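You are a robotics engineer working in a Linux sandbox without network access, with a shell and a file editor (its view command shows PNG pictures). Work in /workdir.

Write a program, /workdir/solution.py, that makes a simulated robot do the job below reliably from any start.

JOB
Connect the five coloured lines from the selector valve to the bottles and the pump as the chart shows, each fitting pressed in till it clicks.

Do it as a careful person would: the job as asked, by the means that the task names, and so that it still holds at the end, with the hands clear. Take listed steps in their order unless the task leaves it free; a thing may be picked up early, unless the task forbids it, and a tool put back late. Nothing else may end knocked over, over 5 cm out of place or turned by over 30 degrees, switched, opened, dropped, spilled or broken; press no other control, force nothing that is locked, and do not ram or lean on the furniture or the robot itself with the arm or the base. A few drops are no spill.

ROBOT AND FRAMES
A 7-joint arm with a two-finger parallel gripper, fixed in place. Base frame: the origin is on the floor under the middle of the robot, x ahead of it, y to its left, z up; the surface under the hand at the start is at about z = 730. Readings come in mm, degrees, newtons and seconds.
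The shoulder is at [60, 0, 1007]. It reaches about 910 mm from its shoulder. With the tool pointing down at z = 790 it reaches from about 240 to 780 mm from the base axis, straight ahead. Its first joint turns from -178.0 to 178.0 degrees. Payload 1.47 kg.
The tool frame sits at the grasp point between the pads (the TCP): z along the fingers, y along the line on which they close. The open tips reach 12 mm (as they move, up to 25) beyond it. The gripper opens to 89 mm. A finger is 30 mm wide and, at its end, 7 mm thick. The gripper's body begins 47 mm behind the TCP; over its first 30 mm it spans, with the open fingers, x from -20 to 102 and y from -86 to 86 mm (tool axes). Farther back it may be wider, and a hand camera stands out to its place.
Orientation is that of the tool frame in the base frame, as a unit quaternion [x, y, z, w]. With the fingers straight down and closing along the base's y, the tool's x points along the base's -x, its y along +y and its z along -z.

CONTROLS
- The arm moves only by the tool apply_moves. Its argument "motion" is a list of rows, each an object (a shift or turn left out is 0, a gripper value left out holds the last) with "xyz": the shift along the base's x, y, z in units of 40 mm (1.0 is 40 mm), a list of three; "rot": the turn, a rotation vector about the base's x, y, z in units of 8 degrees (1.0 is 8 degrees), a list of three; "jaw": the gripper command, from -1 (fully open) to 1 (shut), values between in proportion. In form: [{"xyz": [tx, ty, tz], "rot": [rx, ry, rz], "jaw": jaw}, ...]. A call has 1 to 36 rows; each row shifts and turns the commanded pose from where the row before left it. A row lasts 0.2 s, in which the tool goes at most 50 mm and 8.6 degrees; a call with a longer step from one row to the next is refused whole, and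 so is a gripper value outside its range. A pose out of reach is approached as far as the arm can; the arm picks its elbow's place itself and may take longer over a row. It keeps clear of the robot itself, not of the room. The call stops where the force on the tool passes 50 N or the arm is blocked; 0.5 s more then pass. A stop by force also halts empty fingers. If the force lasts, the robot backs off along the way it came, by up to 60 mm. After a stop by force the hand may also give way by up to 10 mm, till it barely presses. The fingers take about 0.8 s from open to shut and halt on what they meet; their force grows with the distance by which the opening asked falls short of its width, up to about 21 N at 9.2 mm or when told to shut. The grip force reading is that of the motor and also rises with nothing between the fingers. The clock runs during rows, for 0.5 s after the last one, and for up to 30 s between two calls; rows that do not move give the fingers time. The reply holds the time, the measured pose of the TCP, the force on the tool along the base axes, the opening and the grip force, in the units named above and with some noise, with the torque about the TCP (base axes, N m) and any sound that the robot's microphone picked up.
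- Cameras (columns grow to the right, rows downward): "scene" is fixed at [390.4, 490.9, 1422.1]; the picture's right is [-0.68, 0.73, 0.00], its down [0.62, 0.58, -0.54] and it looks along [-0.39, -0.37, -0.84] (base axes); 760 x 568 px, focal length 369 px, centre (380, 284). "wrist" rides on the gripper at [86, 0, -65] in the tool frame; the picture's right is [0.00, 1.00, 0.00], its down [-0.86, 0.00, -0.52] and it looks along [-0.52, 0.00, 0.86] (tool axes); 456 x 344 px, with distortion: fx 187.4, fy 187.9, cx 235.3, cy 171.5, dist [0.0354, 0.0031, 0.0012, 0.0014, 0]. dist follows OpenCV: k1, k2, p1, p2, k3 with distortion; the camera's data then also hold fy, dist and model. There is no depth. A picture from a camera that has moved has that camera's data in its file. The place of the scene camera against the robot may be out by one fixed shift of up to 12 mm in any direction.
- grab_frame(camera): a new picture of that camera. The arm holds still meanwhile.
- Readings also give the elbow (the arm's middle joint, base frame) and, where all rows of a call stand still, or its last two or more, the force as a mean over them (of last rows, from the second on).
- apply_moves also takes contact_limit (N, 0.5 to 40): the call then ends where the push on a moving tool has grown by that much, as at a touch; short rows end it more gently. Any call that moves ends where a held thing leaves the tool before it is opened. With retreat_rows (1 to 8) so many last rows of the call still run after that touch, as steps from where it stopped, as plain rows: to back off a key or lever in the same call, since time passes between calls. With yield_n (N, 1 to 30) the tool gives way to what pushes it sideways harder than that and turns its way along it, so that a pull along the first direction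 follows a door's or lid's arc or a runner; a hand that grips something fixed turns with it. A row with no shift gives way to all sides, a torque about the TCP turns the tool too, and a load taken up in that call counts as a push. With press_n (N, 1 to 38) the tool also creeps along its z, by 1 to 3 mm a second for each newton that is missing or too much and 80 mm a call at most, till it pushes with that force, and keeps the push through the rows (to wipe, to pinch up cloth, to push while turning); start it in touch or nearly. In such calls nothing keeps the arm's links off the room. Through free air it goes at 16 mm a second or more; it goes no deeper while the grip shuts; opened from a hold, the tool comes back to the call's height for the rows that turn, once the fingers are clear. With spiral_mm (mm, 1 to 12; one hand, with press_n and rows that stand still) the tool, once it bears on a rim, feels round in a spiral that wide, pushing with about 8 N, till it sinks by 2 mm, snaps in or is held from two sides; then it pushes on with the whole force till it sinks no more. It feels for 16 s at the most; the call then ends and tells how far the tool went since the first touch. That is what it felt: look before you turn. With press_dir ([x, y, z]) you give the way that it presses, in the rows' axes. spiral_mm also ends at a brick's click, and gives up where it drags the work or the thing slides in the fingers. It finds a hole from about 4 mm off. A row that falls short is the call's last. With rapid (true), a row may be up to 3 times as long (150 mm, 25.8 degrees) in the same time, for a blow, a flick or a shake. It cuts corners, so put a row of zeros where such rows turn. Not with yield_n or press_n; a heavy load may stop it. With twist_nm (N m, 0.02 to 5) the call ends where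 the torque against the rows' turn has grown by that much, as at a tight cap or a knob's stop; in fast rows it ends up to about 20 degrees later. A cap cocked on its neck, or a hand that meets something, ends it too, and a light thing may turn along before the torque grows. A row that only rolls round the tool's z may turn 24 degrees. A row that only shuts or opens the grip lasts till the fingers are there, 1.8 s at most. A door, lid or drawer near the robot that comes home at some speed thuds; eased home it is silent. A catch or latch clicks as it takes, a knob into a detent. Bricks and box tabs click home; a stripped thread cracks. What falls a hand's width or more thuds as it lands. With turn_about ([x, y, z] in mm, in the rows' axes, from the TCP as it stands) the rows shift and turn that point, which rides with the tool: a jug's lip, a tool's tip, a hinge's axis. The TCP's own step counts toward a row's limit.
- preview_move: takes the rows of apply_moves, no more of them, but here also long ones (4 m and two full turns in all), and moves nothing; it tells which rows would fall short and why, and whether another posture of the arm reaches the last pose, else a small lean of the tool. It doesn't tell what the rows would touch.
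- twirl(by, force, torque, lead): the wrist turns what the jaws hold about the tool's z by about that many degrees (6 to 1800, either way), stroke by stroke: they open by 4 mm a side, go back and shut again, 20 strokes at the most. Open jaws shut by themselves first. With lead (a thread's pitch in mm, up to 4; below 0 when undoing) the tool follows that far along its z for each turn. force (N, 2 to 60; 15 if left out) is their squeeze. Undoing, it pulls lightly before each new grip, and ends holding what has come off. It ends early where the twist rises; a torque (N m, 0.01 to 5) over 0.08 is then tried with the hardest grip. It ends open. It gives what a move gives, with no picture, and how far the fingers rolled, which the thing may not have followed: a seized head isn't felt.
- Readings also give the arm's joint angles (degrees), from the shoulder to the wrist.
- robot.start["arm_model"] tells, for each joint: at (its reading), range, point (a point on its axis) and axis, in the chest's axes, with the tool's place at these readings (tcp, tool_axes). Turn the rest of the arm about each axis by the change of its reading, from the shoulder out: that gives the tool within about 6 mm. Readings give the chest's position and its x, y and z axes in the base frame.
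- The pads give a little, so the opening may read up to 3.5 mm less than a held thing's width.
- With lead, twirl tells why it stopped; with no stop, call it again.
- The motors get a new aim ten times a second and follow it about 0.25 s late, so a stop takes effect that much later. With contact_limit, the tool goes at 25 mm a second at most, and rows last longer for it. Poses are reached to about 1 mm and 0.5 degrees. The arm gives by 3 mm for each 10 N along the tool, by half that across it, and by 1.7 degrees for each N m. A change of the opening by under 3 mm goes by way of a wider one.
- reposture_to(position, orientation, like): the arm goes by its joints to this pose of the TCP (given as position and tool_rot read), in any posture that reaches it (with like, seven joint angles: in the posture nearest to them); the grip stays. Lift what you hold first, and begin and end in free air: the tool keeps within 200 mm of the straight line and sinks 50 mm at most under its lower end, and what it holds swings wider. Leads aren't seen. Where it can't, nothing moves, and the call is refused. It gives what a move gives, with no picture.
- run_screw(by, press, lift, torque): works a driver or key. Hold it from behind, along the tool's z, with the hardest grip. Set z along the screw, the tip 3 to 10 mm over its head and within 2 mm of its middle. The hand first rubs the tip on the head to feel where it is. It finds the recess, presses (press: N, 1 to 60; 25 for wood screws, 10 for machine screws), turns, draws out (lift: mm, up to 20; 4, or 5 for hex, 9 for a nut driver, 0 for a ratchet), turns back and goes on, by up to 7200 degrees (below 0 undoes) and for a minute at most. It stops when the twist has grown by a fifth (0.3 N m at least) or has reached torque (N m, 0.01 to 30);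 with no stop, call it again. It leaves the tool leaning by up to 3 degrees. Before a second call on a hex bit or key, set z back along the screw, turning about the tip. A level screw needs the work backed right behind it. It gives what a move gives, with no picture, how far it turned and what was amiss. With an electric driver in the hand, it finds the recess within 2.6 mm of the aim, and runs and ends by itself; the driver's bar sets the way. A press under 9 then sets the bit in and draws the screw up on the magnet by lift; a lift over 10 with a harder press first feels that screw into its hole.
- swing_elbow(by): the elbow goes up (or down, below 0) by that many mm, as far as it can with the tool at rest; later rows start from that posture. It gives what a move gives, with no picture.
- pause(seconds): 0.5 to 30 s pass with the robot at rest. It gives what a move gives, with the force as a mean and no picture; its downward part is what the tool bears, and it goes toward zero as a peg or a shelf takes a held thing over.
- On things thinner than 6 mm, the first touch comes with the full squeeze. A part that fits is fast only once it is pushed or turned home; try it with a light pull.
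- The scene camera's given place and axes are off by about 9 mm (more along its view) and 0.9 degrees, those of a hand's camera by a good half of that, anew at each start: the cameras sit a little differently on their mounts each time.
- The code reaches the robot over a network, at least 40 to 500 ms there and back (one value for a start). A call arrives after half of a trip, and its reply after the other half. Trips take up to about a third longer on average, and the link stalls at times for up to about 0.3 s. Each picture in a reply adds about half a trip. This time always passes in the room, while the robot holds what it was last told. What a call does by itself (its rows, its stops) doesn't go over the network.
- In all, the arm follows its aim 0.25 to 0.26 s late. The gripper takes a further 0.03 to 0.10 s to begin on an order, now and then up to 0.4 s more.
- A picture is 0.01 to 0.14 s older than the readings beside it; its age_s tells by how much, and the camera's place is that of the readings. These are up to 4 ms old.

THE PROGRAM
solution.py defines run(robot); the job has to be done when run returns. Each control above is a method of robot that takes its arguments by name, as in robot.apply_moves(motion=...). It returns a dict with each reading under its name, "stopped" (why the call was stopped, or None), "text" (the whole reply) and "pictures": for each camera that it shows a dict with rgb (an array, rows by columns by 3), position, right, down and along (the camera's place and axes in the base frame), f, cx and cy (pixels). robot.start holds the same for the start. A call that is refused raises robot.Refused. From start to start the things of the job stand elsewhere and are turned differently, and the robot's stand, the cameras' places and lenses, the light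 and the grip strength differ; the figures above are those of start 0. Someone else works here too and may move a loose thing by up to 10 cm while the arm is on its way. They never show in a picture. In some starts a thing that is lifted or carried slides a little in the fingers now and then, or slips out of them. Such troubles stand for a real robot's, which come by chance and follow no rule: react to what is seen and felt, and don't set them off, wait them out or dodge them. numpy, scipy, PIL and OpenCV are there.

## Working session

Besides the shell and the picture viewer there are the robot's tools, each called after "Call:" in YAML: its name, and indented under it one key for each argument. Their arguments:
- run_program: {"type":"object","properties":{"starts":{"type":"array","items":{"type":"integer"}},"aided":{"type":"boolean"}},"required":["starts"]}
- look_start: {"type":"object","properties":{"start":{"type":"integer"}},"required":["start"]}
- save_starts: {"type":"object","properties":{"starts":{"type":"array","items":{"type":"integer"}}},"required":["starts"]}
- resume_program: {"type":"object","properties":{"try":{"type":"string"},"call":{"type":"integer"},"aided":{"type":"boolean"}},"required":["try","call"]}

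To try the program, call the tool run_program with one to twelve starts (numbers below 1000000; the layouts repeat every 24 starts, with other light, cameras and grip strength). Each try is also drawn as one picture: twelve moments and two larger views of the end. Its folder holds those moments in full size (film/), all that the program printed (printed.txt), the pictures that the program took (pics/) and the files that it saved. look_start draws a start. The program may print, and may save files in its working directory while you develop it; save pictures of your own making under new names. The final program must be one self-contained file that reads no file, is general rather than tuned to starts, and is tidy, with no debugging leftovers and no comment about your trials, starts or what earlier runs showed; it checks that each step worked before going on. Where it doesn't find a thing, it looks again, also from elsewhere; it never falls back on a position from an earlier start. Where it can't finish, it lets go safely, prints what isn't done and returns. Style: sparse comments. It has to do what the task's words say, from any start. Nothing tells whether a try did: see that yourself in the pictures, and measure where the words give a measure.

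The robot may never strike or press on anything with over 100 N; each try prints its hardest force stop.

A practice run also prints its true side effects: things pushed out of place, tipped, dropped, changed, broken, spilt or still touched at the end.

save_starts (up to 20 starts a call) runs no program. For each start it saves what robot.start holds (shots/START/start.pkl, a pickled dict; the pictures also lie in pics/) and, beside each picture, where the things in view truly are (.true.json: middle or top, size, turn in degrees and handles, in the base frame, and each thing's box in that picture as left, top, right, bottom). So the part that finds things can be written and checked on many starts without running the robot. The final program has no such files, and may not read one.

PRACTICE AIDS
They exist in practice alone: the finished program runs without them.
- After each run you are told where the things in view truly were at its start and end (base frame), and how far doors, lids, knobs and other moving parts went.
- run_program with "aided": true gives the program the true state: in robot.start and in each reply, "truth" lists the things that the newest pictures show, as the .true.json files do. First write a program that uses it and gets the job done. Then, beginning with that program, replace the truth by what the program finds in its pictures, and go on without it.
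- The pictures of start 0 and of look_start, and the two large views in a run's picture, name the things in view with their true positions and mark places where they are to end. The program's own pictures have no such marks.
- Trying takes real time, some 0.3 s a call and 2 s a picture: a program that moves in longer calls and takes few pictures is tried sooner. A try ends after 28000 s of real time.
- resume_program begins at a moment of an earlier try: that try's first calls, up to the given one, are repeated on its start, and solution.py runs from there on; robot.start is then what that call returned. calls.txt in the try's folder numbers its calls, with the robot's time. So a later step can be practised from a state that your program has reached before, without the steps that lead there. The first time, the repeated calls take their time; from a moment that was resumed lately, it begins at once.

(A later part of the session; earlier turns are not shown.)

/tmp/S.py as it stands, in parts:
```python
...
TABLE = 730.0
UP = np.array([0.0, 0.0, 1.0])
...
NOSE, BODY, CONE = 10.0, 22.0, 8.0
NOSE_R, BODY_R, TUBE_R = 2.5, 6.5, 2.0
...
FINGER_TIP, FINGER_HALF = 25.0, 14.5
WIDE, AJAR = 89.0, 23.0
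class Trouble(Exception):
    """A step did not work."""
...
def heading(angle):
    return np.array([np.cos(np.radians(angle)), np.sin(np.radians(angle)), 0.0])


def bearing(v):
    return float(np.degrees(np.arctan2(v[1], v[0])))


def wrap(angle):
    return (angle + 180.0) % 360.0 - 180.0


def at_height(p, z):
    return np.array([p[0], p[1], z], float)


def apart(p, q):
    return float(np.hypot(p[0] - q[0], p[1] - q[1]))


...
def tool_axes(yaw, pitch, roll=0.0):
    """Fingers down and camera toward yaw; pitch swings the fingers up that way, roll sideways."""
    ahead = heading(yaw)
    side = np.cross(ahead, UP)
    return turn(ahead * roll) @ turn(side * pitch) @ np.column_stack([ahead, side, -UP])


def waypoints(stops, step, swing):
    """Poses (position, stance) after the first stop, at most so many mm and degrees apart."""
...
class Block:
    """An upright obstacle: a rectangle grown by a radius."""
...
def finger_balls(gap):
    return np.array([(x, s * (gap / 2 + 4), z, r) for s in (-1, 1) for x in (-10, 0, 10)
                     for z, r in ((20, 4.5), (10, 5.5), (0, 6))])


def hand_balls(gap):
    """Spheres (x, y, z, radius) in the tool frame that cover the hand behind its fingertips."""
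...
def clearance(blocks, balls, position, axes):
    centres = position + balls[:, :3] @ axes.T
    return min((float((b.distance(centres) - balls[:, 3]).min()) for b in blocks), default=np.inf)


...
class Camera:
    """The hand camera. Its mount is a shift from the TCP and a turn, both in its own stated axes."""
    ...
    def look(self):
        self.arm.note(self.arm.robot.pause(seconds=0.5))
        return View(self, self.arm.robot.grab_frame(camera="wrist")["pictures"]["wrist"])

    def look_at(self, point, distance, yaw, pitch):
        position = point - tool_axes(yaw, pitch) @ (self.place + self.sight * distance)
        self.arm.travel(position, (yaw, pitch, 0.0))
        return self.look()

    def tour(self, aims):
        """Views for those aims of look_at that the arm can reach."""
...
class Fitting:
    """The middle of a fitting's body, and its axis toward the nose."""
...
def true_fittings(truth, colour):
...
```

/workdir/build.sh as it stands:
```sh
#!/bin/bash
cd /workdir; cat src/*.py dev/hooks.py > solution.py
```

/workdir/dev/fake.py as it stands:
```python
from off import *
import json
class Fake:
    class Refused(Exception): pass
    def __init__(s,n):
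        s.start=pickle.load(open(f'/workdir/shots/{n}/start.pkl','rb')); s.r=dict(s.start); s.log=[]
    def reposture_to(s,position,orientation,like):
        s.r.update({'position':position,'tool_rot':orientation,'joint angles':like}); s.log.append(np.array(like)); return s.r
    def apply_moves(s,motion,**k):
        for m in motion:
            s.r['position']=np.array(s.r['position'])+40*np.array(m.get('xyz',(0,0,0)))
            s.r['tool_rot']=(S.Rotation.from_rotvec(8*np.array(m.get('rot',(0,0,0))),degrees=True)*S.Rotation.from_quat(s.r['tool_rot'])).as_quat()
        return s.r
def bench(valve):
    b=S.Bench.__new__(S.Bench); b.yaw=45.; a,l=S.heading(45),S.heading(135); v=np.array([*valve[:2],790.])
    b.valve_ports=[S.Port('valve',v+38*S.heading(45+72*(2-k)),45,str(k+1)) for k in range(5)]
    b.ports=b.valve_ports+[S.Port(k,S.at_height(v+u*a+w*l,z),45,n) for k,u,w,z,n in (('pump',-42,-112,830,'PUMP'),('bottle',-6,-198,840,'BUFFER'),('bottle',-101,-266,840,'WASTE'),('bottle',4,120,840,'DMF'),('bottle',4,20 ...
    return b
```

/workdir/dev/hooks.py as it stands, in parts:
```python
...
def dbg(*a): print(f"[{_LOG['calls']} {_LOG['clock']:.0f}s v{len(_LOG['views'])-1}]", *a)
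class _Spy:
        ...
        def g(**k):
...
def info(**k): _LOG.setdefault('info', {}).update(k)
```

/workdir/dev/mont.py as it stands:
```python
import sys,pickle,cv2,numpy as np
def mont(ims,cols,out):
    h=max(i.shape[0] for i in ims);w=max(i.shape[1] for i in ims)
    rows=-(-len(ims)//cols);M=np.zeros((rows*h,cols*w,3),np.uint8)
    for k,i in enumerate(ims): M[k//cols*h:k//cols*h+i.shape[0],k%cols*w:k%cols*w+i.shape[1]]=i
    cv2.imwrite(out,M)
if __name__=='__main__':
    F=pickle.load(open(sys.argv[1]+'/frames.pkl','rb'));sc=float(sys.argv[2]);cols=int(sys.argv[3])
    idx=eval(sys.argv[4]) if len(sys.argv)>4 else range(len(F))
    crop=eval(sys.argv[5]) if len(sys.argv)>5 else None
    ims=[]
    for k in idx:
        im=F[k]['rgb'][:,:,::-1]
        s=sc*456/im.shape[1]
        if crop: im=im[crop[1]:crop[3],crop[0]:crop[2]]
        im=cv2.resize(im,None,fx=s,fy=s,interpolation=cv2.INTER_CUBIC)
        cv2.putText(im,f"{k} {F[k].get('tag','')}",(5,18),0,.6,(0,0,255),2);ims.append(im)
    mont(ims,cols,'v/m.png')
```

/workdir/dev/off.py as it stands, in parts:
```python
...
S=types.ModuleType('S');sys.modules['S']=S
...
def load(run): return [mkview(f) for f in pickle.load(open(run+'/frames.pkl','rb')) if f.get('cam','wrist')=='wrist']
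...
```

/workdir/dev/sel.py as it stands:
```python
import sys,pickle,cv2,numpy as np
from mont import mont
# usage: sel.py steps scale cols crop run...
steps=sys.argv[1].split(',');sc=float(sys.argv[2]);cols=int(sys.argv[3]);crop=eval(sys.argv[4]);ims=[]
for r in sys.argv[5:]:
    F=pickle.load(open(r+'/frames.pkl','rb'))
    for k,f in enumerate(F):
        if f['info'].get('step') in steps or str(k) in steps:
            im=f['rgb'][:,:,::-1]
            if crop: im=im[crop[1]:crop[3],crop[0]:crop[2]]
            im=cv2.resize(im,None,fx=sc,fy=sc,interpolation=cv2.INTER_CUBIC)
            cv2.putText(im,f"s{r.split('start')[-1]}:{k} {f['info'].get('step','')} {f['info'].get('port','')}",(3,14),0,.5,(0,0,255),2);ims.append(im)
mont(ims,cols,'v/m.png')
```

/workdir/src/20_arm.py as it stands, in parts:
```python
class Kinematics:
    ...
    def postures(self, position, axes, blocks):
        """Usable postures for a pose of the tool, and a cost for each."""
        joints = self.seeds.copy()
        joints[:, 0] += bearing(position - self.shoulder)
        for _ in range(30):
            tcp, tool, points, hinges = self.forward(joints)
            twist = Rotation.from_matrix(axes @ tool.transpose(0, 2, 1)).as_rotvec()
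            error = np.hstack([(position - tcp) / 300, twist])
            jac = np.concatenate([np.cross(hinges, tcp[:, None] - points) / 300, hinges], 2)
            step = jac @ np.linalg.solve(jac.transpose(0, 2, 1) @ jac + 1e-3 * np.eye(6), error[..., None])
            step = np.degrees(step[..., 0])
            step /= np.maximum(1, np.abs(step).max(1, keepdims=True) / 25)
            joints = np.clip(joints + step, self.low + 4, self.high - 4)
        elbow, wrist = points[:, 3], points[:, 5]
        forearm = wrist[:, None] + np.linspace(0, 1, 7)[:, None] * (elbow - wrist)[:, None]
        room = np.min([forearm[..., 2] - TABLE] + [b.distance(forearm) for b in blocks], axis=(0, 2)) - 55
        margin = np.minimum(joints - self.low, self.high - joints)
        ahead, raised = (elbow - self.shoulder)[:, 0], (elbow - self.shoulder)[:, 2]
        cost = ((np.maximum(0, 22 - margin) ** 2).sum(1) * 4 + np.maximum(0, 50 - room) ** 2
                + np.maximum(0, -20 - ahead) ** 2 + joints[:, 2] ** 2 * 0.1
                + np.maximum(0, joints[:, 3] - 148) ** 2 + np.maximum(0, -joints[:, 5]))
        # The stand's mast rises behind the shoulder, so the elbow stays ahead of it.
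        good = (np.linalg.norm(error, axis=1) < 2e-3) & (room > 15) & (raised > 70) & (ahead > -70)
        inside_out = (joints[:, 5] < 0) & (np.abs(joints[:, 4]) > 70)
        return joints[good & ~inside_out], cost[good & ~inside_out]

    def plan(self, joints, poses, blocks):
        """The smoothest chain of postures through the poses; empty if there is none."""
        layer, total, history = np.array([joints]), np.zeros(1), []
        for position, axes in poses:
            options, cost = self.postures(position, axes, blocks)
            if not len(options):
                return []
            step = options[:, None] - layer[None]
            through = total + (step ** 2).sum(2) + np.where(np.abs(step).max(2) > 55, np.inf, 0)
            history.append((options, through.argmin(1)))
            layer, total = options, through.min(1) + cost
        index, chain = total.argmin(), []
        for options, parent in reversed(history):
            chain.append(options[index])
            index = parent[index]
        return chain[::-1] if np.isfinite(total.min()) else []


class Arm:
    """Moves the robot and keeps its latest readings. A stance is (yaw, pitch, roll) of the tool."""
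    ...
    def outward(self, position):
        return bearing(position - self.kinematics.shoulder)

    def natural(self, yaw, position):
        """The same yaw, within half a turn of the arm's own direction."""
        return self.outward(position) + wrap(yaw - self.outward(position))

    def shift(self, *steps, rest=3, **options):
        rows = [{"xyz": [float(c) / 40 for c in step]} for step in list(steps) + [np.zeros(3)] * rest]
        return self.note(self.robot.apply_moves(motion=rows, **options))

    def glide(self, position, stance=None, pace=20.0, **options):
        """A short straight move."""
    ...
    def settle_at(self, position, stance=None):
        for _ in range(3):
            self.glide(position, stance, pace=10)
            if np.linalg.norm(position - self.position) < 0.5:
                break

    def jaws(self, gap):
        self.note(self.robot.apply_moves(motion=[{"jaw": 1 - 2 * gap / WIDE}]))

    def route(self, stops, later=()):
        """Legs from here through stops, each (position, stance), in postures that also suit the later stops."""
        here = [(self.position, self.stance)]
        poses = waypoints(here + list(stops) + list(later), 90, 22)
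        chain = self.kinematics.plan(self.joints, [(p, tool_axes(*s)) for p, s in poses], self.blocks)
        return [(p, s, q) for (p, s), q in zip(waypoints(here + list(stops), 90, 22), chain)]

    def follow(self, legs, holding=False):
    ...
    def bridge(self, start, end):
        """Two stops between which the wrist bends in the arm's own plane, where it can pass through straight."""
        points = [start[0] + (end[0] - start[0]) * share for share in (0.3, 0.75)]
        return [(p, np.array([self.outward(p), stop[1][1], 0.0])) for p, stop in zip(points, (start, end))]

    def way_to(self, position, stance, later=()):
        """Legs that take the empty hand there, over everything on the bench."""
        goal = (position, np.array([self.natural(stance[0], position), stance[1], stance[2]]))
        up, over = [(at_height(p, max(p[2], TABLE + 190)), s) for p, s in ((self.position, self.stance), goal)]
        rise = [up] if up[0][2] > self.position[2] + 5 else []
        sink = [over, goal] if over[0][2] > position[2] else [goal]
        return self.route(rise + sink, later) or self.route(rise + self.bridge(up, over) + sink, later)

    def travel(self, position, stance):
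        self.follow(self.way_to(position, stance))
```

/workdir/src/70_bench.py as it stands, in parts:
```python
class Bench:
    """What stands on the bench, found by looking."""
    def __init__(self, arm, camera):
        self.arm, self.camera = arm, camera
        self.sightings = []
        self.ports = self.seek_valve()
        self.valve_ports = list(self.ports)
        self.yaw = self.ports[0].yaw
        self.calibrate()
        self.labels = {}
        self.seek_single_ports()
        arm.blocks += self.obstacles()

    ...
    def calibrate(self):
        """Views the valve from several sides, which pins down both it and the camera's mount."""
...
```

View /workdir/v/m.png

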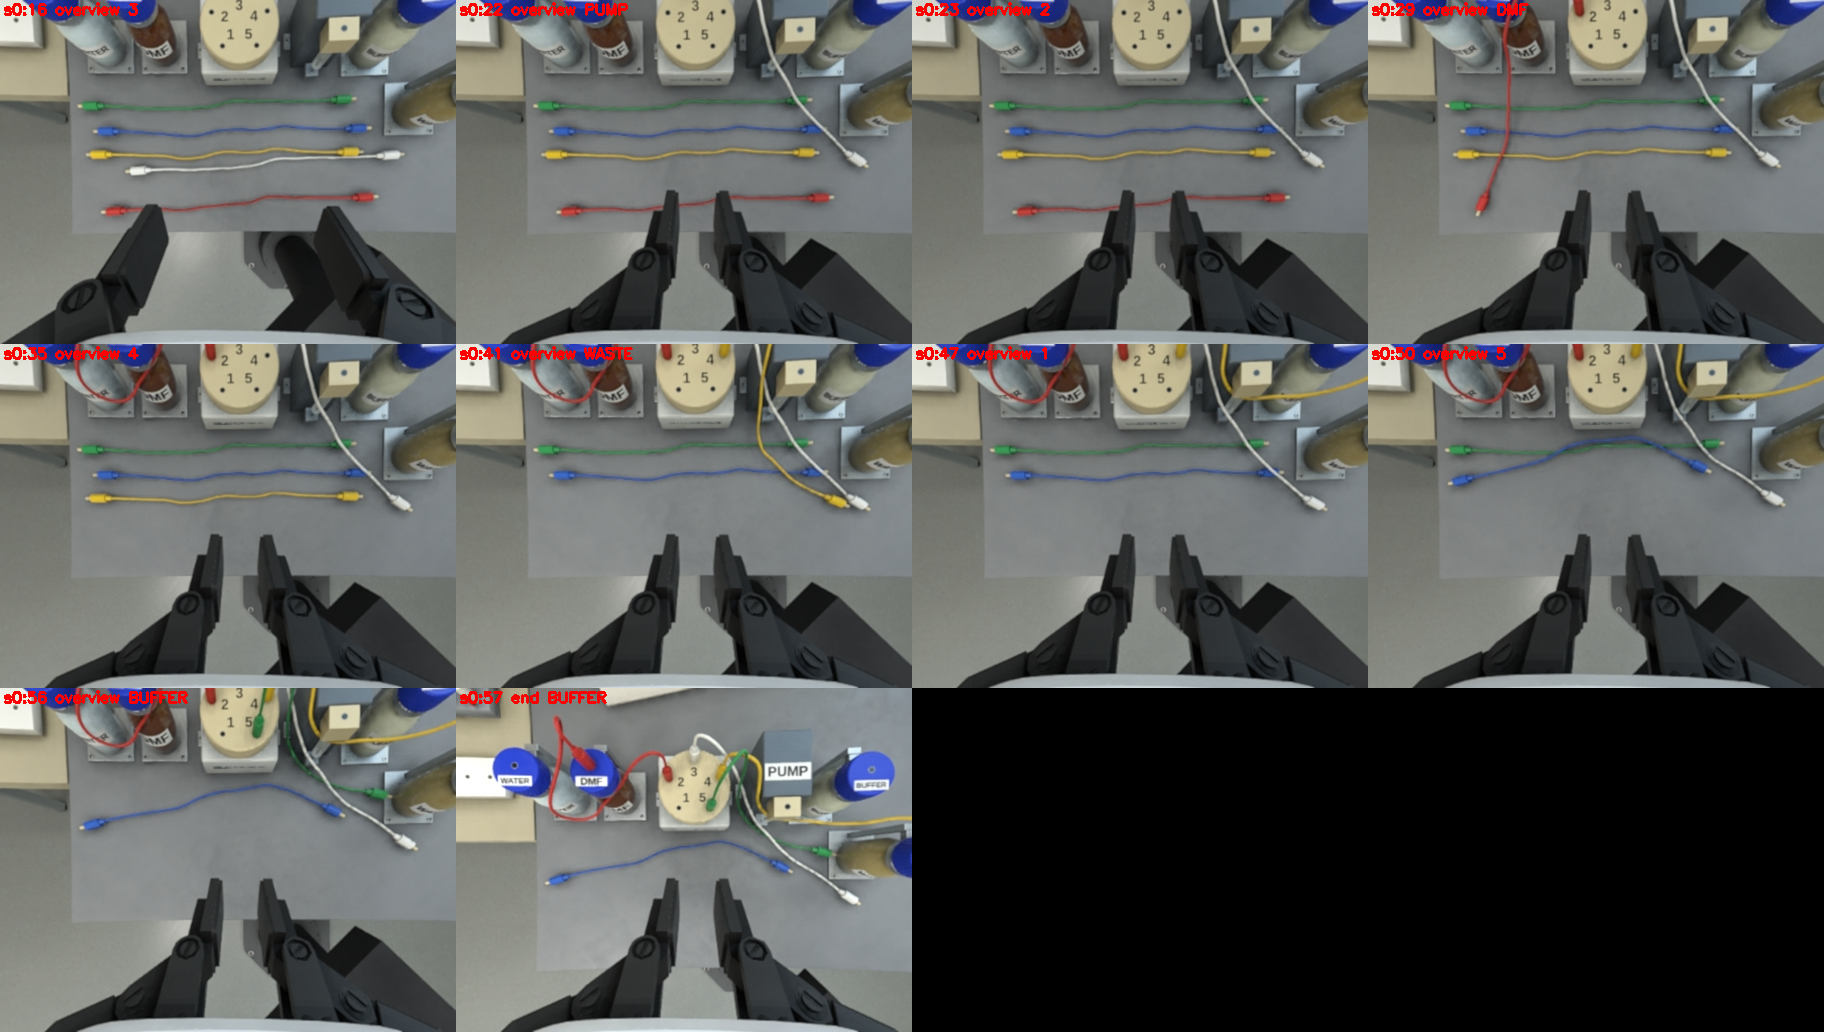

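```bash
cd /workdir && python3 dev/sel.py pre,grasp,front,over 2 8 "(180,120,290,250)" runs/013_start0 runs/013_start1; python3 - <<'EOF'
import pickle
L=pickle.load(open('runs/013_start5/log.pkl','rb'))
for n in L['notes']:
    if 93<=n[0]<=107: print(n[:6])
EOF
grep -n "" runs/013_start5/calls.txt | sed -n 97,102p | cut -c1-250
```

```text
(93, 'reposture_to', 114.7, [131.4, 562.5, 793.8], [0.2, -1.4, -0.3], 22.8)
(94, 'pause', 115.9, [131.5, 562.5, 794.2], [0.38, 0.42, -0.28], 22.8)
(96, 'apply_moves', 118.4, [131.8, 562.6, 762.5], [0.08, -0.22, 0.2], 22.8)
(97, 'apply_moves', 119.9, [131.3, 562.4, 763.9], [0.14, 0.21, 0.13], 22.8)
(98, 'apply_moves', 121.4, [131.3, 562.5, 762.5], [0.18, -0.02, -0.07], 22.8)
(99, 'apply_moves', 122.9, [131.4, 562.7, 762.0], [0.0, -0.1, 0.1], 22.8)
(100, 'apply_moves', 124.4, [131.9, 561.8, 763.2], [0.09, -0.1, 0.28], 22.8)
(101, 'apply_moves', 125.9, [131.5, 563.0, 762.2], [0.17, 0.15, 0.31], 22.8)
(102, 'apply_moves', 127.5, [131.7, 562.0, 763.3], [-0.12, -0.1, 0.16], 22.8)
(103, 'apply_moves', 128.8, [133.2, 563.2, 766.7], [0.68, -0.32, 3.11], 0.0)
(104, 'pause', 130.0, [132.9, 563.2, 766.7], [0.91, -0.82, 5.19], 0.0)
(106, 'apply_moves', 131.6, [130.0, 561.7, 774.2], [0.0, 0.6, 1.0], 0.0)
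(107, 'reposture_to', 133.0, [131.3, 562.6, 804.5], [0.7, 0.5, 0.1], 0.0)
97:97 119.9 s apply_moves
98:98 121.4 s apply_moves
99:99 122.9 s apply_moves
100:100 124.4 s apply_moves
101:101 125.9 s apply_moves
102:102 127.5 s apply_moves
```

View /workdir/v/m.png

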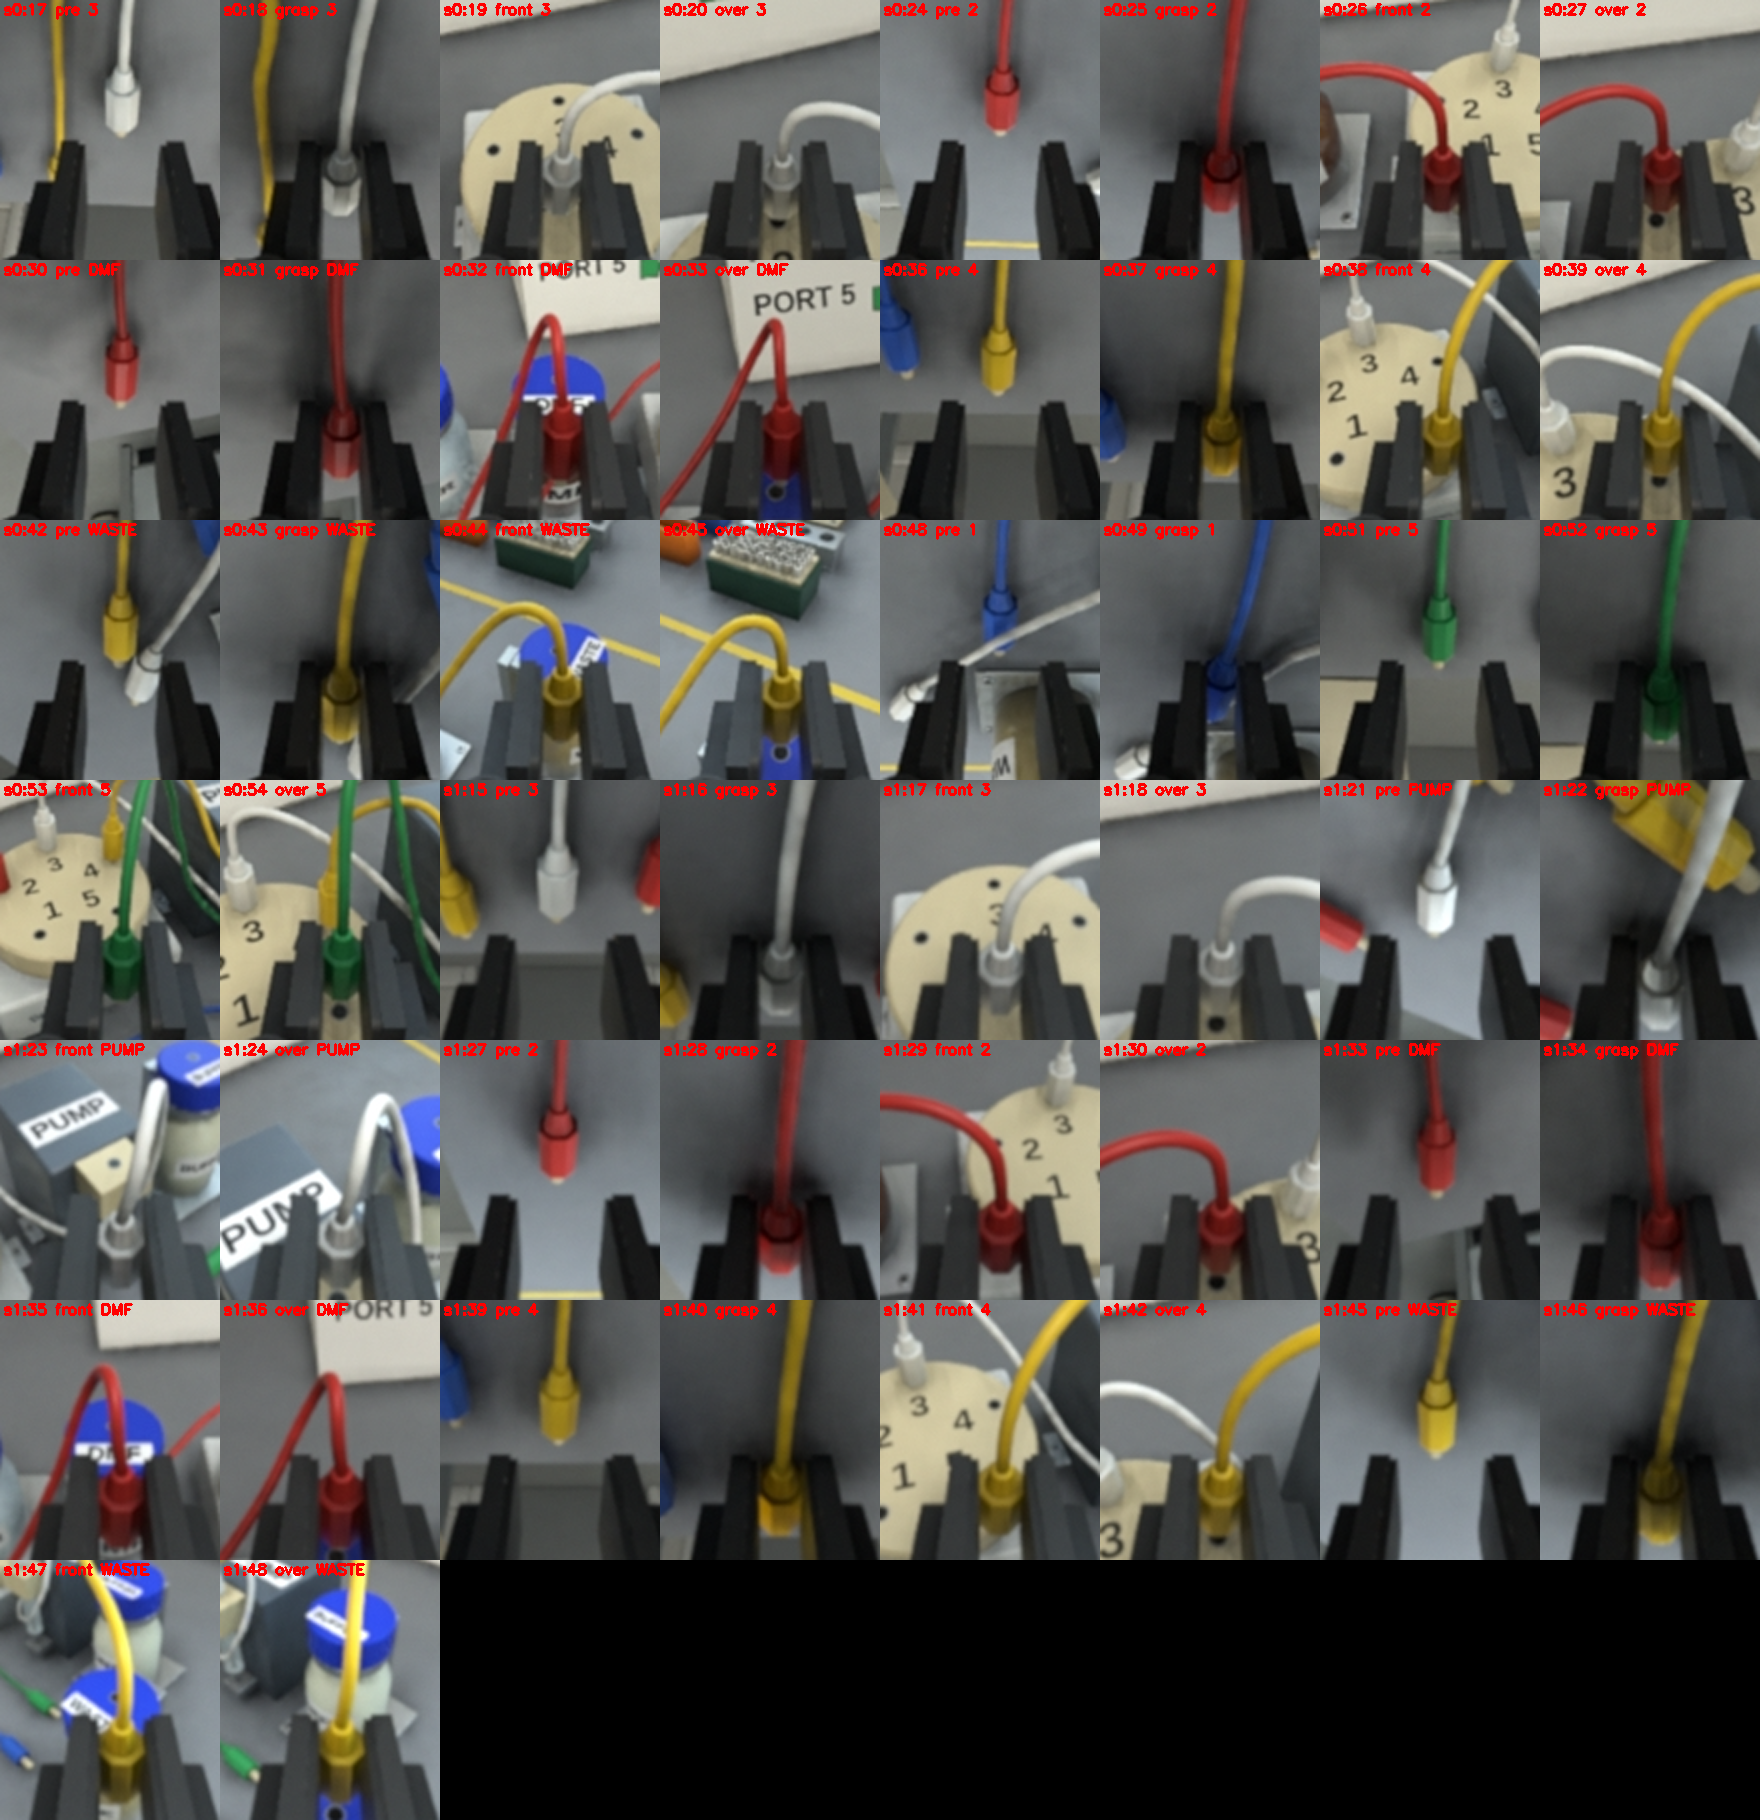

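```bash
cd /workdir && python3 - <<'EOF'
s=open('src/20_arm.py').read()
s=s.replace('''        inside_out = (joints[:, 5] < 0) & (np.abs(joints[:, 4]) > 70)
''','''        inside_out = (joints[:, 5] < 0) & (np.abs(joints[:, 4]) > 70) | (np.abs(joints[:, 2]) > 75)
''')
s=s.replace('''        for _ in range(3):
            self.glide(position, stance, pace=10)
            if np.linalg.norm(position - self.position) < 0.5:
                break
''','''        self.glide(position, stance, pace=10)
        for _ in range(3):
            if np.linalg.norm(position - self.position) > 0.6:
                self.shift(0.6 * (position - self.position))
''')
open('src/20_arm.py','w').write(s)
EOF
cat > dev/t2.py <<'EOF'
from fake import *
r=Fake(0);arm=S.Arm(r);b=bench((237,597));cam=S.Camera(arm);cam.look=lambda:None
o=arm.outward(b.valve)
for far,sw,p in ((215,0,31),(235, 75, 12), (330, 0, 25), (235, -85, 12), (240, 0, 68)):
    cam.look_at(b.valve,far,o+sw,p);print(arm.position,arm.joints.round())
pos=b.valve-110*S.heading(45)-S.tool_axes(45,31)@(cam.place+cam.sight*370)
up=(S.at_height(arm.position,920),arm.stance);goal=(pos,np.array([45,31,0.]))
W=S.waypoints([(arm.position,arm.stance),up]+arm.bridge(up,goal)+[goal],90,22)
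for n,(p,s) in enumerate(W):
    q,c=arm.kinematics.postures(p,S.tool_axes(*s),arm.blocks)
    ch=arm.kinematics.plan(arm.joints,[(p,S.tool_axes(*s)) for p,s in W[:n+1]],arm.blocks)
    print(p,s,len(q),q[c.argmin()].round() if len(q) else None,ch[-1].round() if ch else None)
EOF
python3 dev/t2.py; python3 dev/sel.py 26,38,49,25,37 1 3 None runs/013_start1; ls runs/013_start1/film
```

```text
[225.9  557.82 904.68] [ 96.  12. -21. 128.  16.  11. -12.]
[232.69 600.24 930.59] [ 72.  30.  -3.  83.  15.  65. -85.]
[ 232.93  581.16 1022.67] [ 78.   8.  -5. 108.   1.  40.  -1.]
[242.16 595.43 930.59] [ 86.  32. -12.  81.  -6.  67.  90.]
[204.36 485.11 877.07] [ 74.  27.  -1. 154.  -0. -70.   1.]
[204.36 485.11 920.  ] [73.49 68.    0.  ] 116 [ 74.  16.  -0. 157.  -0. -61.   0.] [ 75.  16.  -2. 157.  -0. -61.   1.]
[182.36 486.61 961.91] [75.89 68.    0.  ] 131 [ 76.   5.   0. 159.  -0. -53.   0.] [ 76.   5.  -0. 159.  -0. -53.   0.]
[165.85 487.73 993.34] [77.76 49.5   0.  ] 113 [ 79. -13.   8. 149.  50.  -8. -41.] [ 78. -14.  -0. 153.   0.  -9.  -0.]
[ 149.35  488.86 1024.77] [79.64 31.    0.  ] 121 [ 80. -16.   0. 136.   0.  29.  -0.] [ 80. -16.   0. 136.   0.  29.  -0.]
[ 140.18  489.49 1042.23] [62.32 31.    0.  ] 107 [ 84. -16.  -0. 132. -19.  36.  34.] [ 73. -16.  10. 133. -14.  35.  30.]
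[ 131.01  490.11 1059.69] [45. 31.  0.] 97 [ 88. -13.   1. 125. -28.  49.  59.] [ 74. -14.  13. 125. -24.  47.  56.]
00_0s.png
01_36s.png
02_59s.png
03_91s.png
04_130s.png
05_184s.png
06_229s.png
07_317s.png
08_435s.png
09_567s.png
10_629s.png
11_715s.png
```

View /workdir/runs/013_start1/film.png

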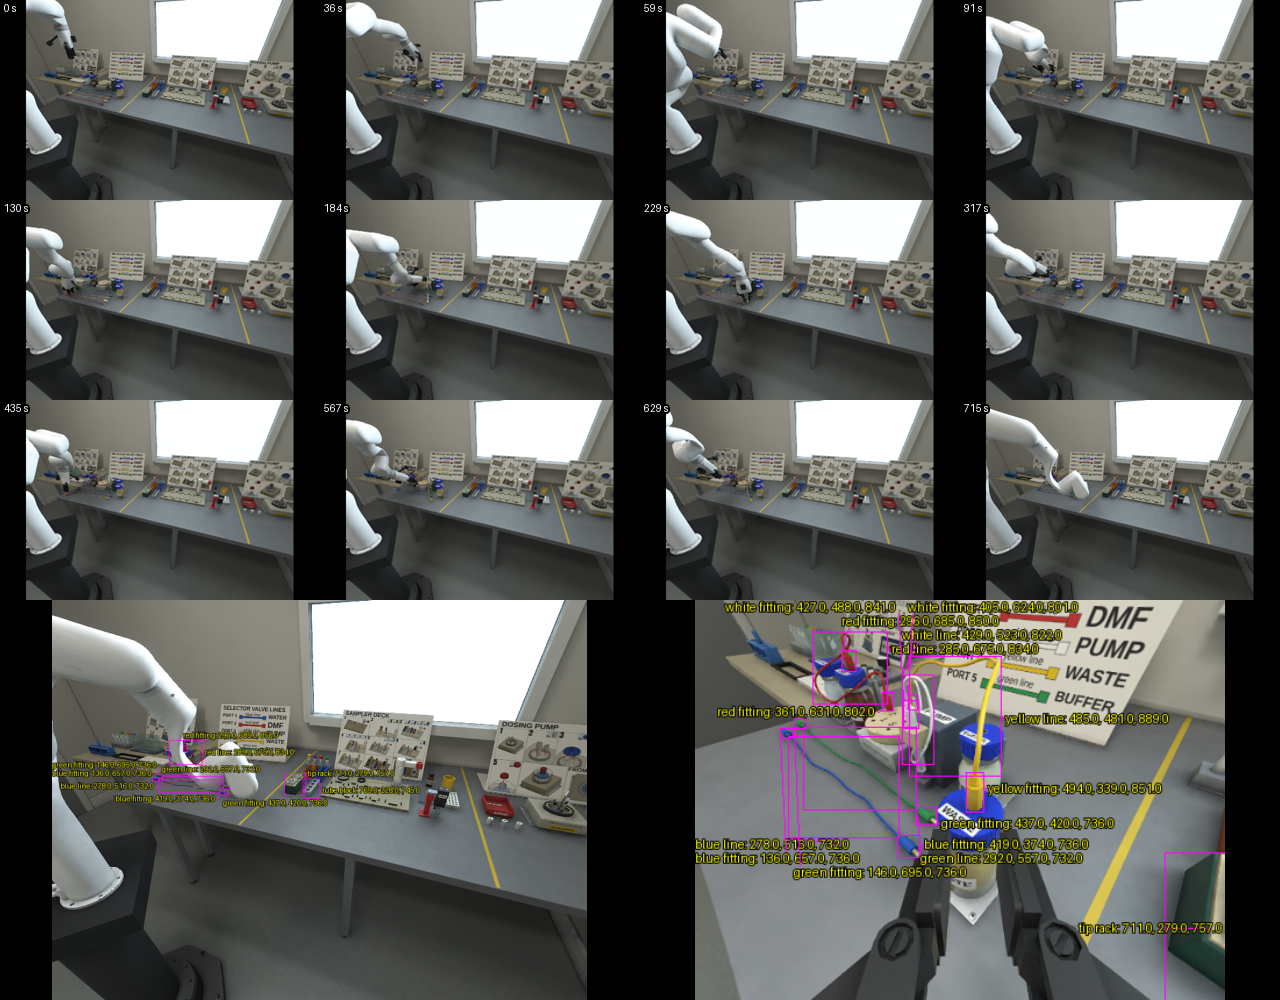

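```bash
cd /workdir && sed -i 's/max(2) > 55/max(2) > 70/; s/, 90, 22)/, 90, 20)/g' src/20_arm.py && python3 - <<'EOF'
s=open('src/70_bench.py').read()
s=s.replace('''        self.yaw = self.ports[0].yaw
        self.calibrate()
''','''        spoke = bearing(self.ports[0].point - self.valve)
        self.calibrate()
        self.yaw = wrap(self.ports[0].yaw + bearing(self.ports[0].point - self.valve) - spoke)
''')
open('src/70_bench.py','w').write(s)
EOF
cat > src/80_hand.py <<'EOF'
def grasp_pose(fitting, lean):
    """The pads on the body's sides, behind its shoulder and just over the table; camera on the tube's side."""
    along = heading(bearing(fitting.axis))
    stance = np.array([bearing(-along), -lean, 0.0])
    axes = tool_axes(*stance)
    position = fitting.centre + along * (BODY / 2 - 2.5 - axes @ (-FINGER_HALF, 0, FINGER_TIP) @ along)
    return at_height(position, TABLE + 0.5 - axes[2] @ (FINGER_HALF, 0, FINGER_TIP)), stance


class Plugger:
    """Picks fittings up and presses them into ports."""

    def __init__(self, arm, camera, bench):
        self.arm, self.camera, self.bench = arm, camera, bench
        self.balls = np.vstack([finger_balls(AJAR), hand_balls(AJAR)])
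        self.held = None

    def room(self, position, stance):
        return clearance(self.arm.blocks, self.balls, position, tool_axes(*stance))

    def over_port(self, held, port, yaw, height):
        """The pose that holds the fitting upright with its tip that high over the port."""
        stance = np.array([yaw, np.degrees(np.arctan2(-held.axis[0], held.axis[2])), 0.0])
        return port.point + height * UP - tool_axes(*stance) @ held.tip, stance

    def plug_yaws(self, held, port):
        """Directions from which hand and arm can get at the port, best first."""
        blocks, rated = self.arm.blocks, []
        for yaw in self.bench.yaw + np.arange(-70, 36, 7):
            position, stance = self.over_port(held, port, yaw, -NOSE)
            axes = tool_axes(*stance)
            room = min(clearance([b for b in blocks if b.top > port.point[2] + 2], finger_balls(AJAR), position, axes) + 3,
                       clearance(blocks, hand_balls(AJAR), position, axes))
            strain = self.arm.kinematics.postures(position, axes, blocks)[1] if room > 3 else []
            if len(strain):
                rated.append((min(strain) / 20 - min(room, 13) + 0.03 * abs(yaw - self.bench.yaw), yaw))
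        return [yaw for _, yaw in sorted(rated)]

    def carries(self, held, port, position, stance, spot):
        """Low, clear ways from a grasp to just over the port, as lists of stops."""
        for yaw, bridged in itertools.product(self.plug_yaws(held, port)[:5], (False, True)):
            end = self.over_port(held, port, yaw, 10)
            for lift in range(0, 161, 20):
                stops = [(position + UP * (45 + lift), stance)]
                front = (end[0] - 70 * heading(yaw) + UP * (12 + lift / 2), end[1])
                if spot is not None:
                    toward = heading(bearing(port.point - spot))
                    side = yaw + np.clip(wrap(bearing(-toward) - yaw), -70, 70)
                    top = at_height(spot + 20 * -toward - 60 * heading(side), TABLE + 420)
                    stops += [(at_height((position + top) / 2, TABLE + 330), stance * (1, 0, 0)),
                              (top, np.array([side, 0, 0])),
                              (top - 40 * UP, np.array([side, 0, 0])),
                              (at_height((top + front[0]) / 2, TABLE + 310), np.array([(side + yaw) / 2, 15, 0]))]
                stops += (self.arm.bridge(stops[-1], front) if bridged else []) + [front]
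                if min(self.room(*pose) for pose in waypoints(stops, 15, 6)) > 14:
                    yield stops + [end]
                    break

    def approach(self, held, port, position, stance, spot):
        for stops in self.carries(held, port, position, stance, spot):
            legs = self.arm.way_to(position + 35 * UP, stance, stops)
            if legs:
                return legs, stops
        raise Trouble("the arm has no way from the fitting to its port")

    def pick(self, fitting, port, spot=None):
        arm = self.arm
        leans = (20, 15) if port.kind == "valve" else (16, 10, 4)
        rooms = [min(self.room(p + UP * h, s) for h in (0, 30, 60)) for p, s in (grasp_pose(fitting, a) for a in leans)]
        dbg('rooms', np.round(rooms))
        lean = leans[int(np.argmax(np.minimum(rooms, 5)))]
        if max(rooms) < 1:
            raise Trouble("no room")
        position, stance = grasp_pose(fitting, lean)
        stance[0] = arm.natural(stance[0], position)
        axes = tool_axes(*stance)
        held = Fitting(fitting.colour, (fitting.centre - position) @ axes, fitting.axis @ axes)
        legs, stops = self.approach(held, port, position, stance, spot)
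        yaw = stops[-1][1][0]
        dbg('yaw', round(yaw), 'stops', len(stops), 'lift', stops[0][0][2] - position[2])
        arm.jaws(AJAR)
        arm.follow(legs)
        info(step='pre'); self.camera.look()
        arm.glide(position + 3 * UP, stance, pace=8)
        arm.settle_at(position, stance)
        dbg('touch', arm.position - position, arm.force)
        arm.jaws(0)
        info(step='grasp'); self.camera.look()
        dbg('grasp', arm.position - position, arm.force, arm.opening)
        self.held = Fitting(fitting.colour, (fitting.centre - arm.position) @ arm.axes * (1, 0, 1), held.axis)
        arm.glide(position + 25 * UP, pace=8)
        if spot is not None:
            arm.follow(arm.route(stops[:3], stops[3:]), holding=True)
            info(step='hang'); v = self.camera.look()
            dbg('hang', [((t['centre'] - arm.position) @ arm.axes, t['tilt']) for t in v.truth if t['name'] == fitting.colour + ' fitting'])
            stops = stops[3:]
        arm.follow(arm.route(stops[:-1], stops[-1:]), holding=True)
        info(step='front'); self.camera.look()
        arm.glide(*stops[-1], pace=12)
        return yaw

    def press(self, port, yaw, offset):
        arm = self.arm
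        position, stance = self.over_port(self.held, port, yaw, 2)
        arm.settle_at(position + offset, stance)
        arm.sounds, idle, touched, trace = "", arm.force, None, []
        for count in range(1, 20):
            push = arm.force - idle
            arm.shift(np.array([0.2 * push[0], 0.2 * push[1], -2.0]))
            push = arm.force - idle
            trace.append((round(position[2] - 2 - arm.position[2], 1), round(push[2], 1)))
            if touched is None and push[2] > 1.2:
                touched = arm.position[2]
            if "snap" in arm.sounds or push[2] > 20 or (push[2] > 6.5 and touched - arm.position[2] < 0.8):
                break
        dbg('press', offset[:2], ' '.join(f'{a}/{b}' for a, b in trace), (arm.position - position)[:2])
        if "snap" in arm.sounds:
            return idle
        arm.shift(UP * 2 * count)
        return None

    def ease(self, goal):
        for _ in range(6):
            excess = self.arm.force - goal
            if np.linalg.norm(excess) < 1.8:
                break
            self.arm.shift(np.clip(excess * (0.15, 0.15, 0.55), -6, 6))

    def insert(self, port, yaw):
        arm = self.arm
        grid = [(1.5 * i, 1.7 * (j + i % 2 / 2)) for i in range(-4, 5) for j in range(-3, 3)]
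        for along, across in sorted(grid, key=lambda g: np.hypot(g[0], 1.8 * g[1]))[:17]:
            idle = self.press(port, yaw, along * heading(yaw) + across * heading(yaw + 90))
            if idle is not None:
                break
        else:
            raise Trouble("the fitting did not go in")
        seat = arm.position[2]
        self.ease(idle - 4 * UP)
        dbg('pull', arm.force - idle, round(arm.position[2] - seat, 1))
        self.ease(idle + 12 * UP)
        dbg('home', arm.force - idle, round(arm.position[2] - seat, 1))
        self.ease(idle + UP)
        arm.jaws(AJAR)
        port.plugged = True
        arm.blocks.append(Block(port.point, port.point[2] + BODY + CONE, BODY_R))
        arm.glide(arm.position - 60 * arm.axes[:, 2], pace=10)
        info(step='done'); self.camera.look()


EOF
cat > src/90_run.py <<'EOF'
def run(robot):
    arm = Arm(robot)
    camera = Camera(arm)
    b = Bench(arm, camera)
    ahead, left = heading(b.yaw), heading(b.yaw + 90)
    uv = lambda p: ((np.array(p) - b.valve) @ np.column_stack([ahead, left, UP])).round().tolist()
    arm.travel(at_height(b.valve - 60 * ahead, TABLE + 200), (b.yaw, 70, 0))
    info(step='chart', ports=[(p.kind, p.point, p.name) for p in b.ports], yaw=b.yaw); camera.look()
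    for port, name in zip(sorted(b.ports[5:], key=lambda p: p.point @ left), "WASTE BUFFER PUMP DMF WATER".split()):
        port.name = name
    ports = {p.name: p for p in b.ports}
    hand = Plugger(arm, camera, b)

    def survey():
        arm.travel(at_height(arm.position, max(arm.position[2], TABLE + 190)), arm.stance)
        arm.jaws(WIDE)
        return list(camera.tour((at_height(b.valve + u * ahead + v * left, TABLE), 360, b.yaw, pitch)
                                for u, v, pitch in ((-60, 0, 31), (-180, 140, 41), (-180, -160, 41))))

    for colour, a, z, spot in (("red", "2", "DMF", None), ("white", "PUMP", "3", None), ("yellow", "WASTE", "4", (-200, -10)),
                               ("blue", "WATER", "1", (-200, 20)), ("green", "BUFFER", "5", (-200, 0))):
        for port in (ports[a], ports[z]):
            info(step='overview', colour=colour, port=port.name)
            views = survey()
            truth = list({(t['name'], tuple(np.array(t['centre']) // 4)): t for v in views for t in v.truth}.values())
            fs = true_fittings(truth, colour)
            dbg(colour, port.name, [(uv(t['centre']), t.get('yaw'), t['tilt']) for t in truth if t['name'] == colour + ' fitting'])
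            try:
                if not fs: raise Trouble('none')
                far = ports[a if ports[a].kind != 'valve' else z].point
                f = (max if port.kind == 'valve' else min)(fs, key=lambda f: apart(f.centre, far))
                f.centre[2] = max(f.centre[2], 736.4)
                ref = np.mean([g.centre for g in fs], 0) if port is ports[a] else ports[a].point
                f.axis *= np.sign(f.axis @ (f.centre - ref))
                f.centre -= f.axis
                hand.insert(port, hand.pick(f, port, b.valve + spot[0] * ahead + spot[1] * left if spot and port is ports[a] else None))
            except Trouble as e:
                dbg('TROUBLE', e)
                arm.jaws(AJAR)
                break
    info(step='end')
    survey()
EOF
./build.sh
```

```text
(no output)
```

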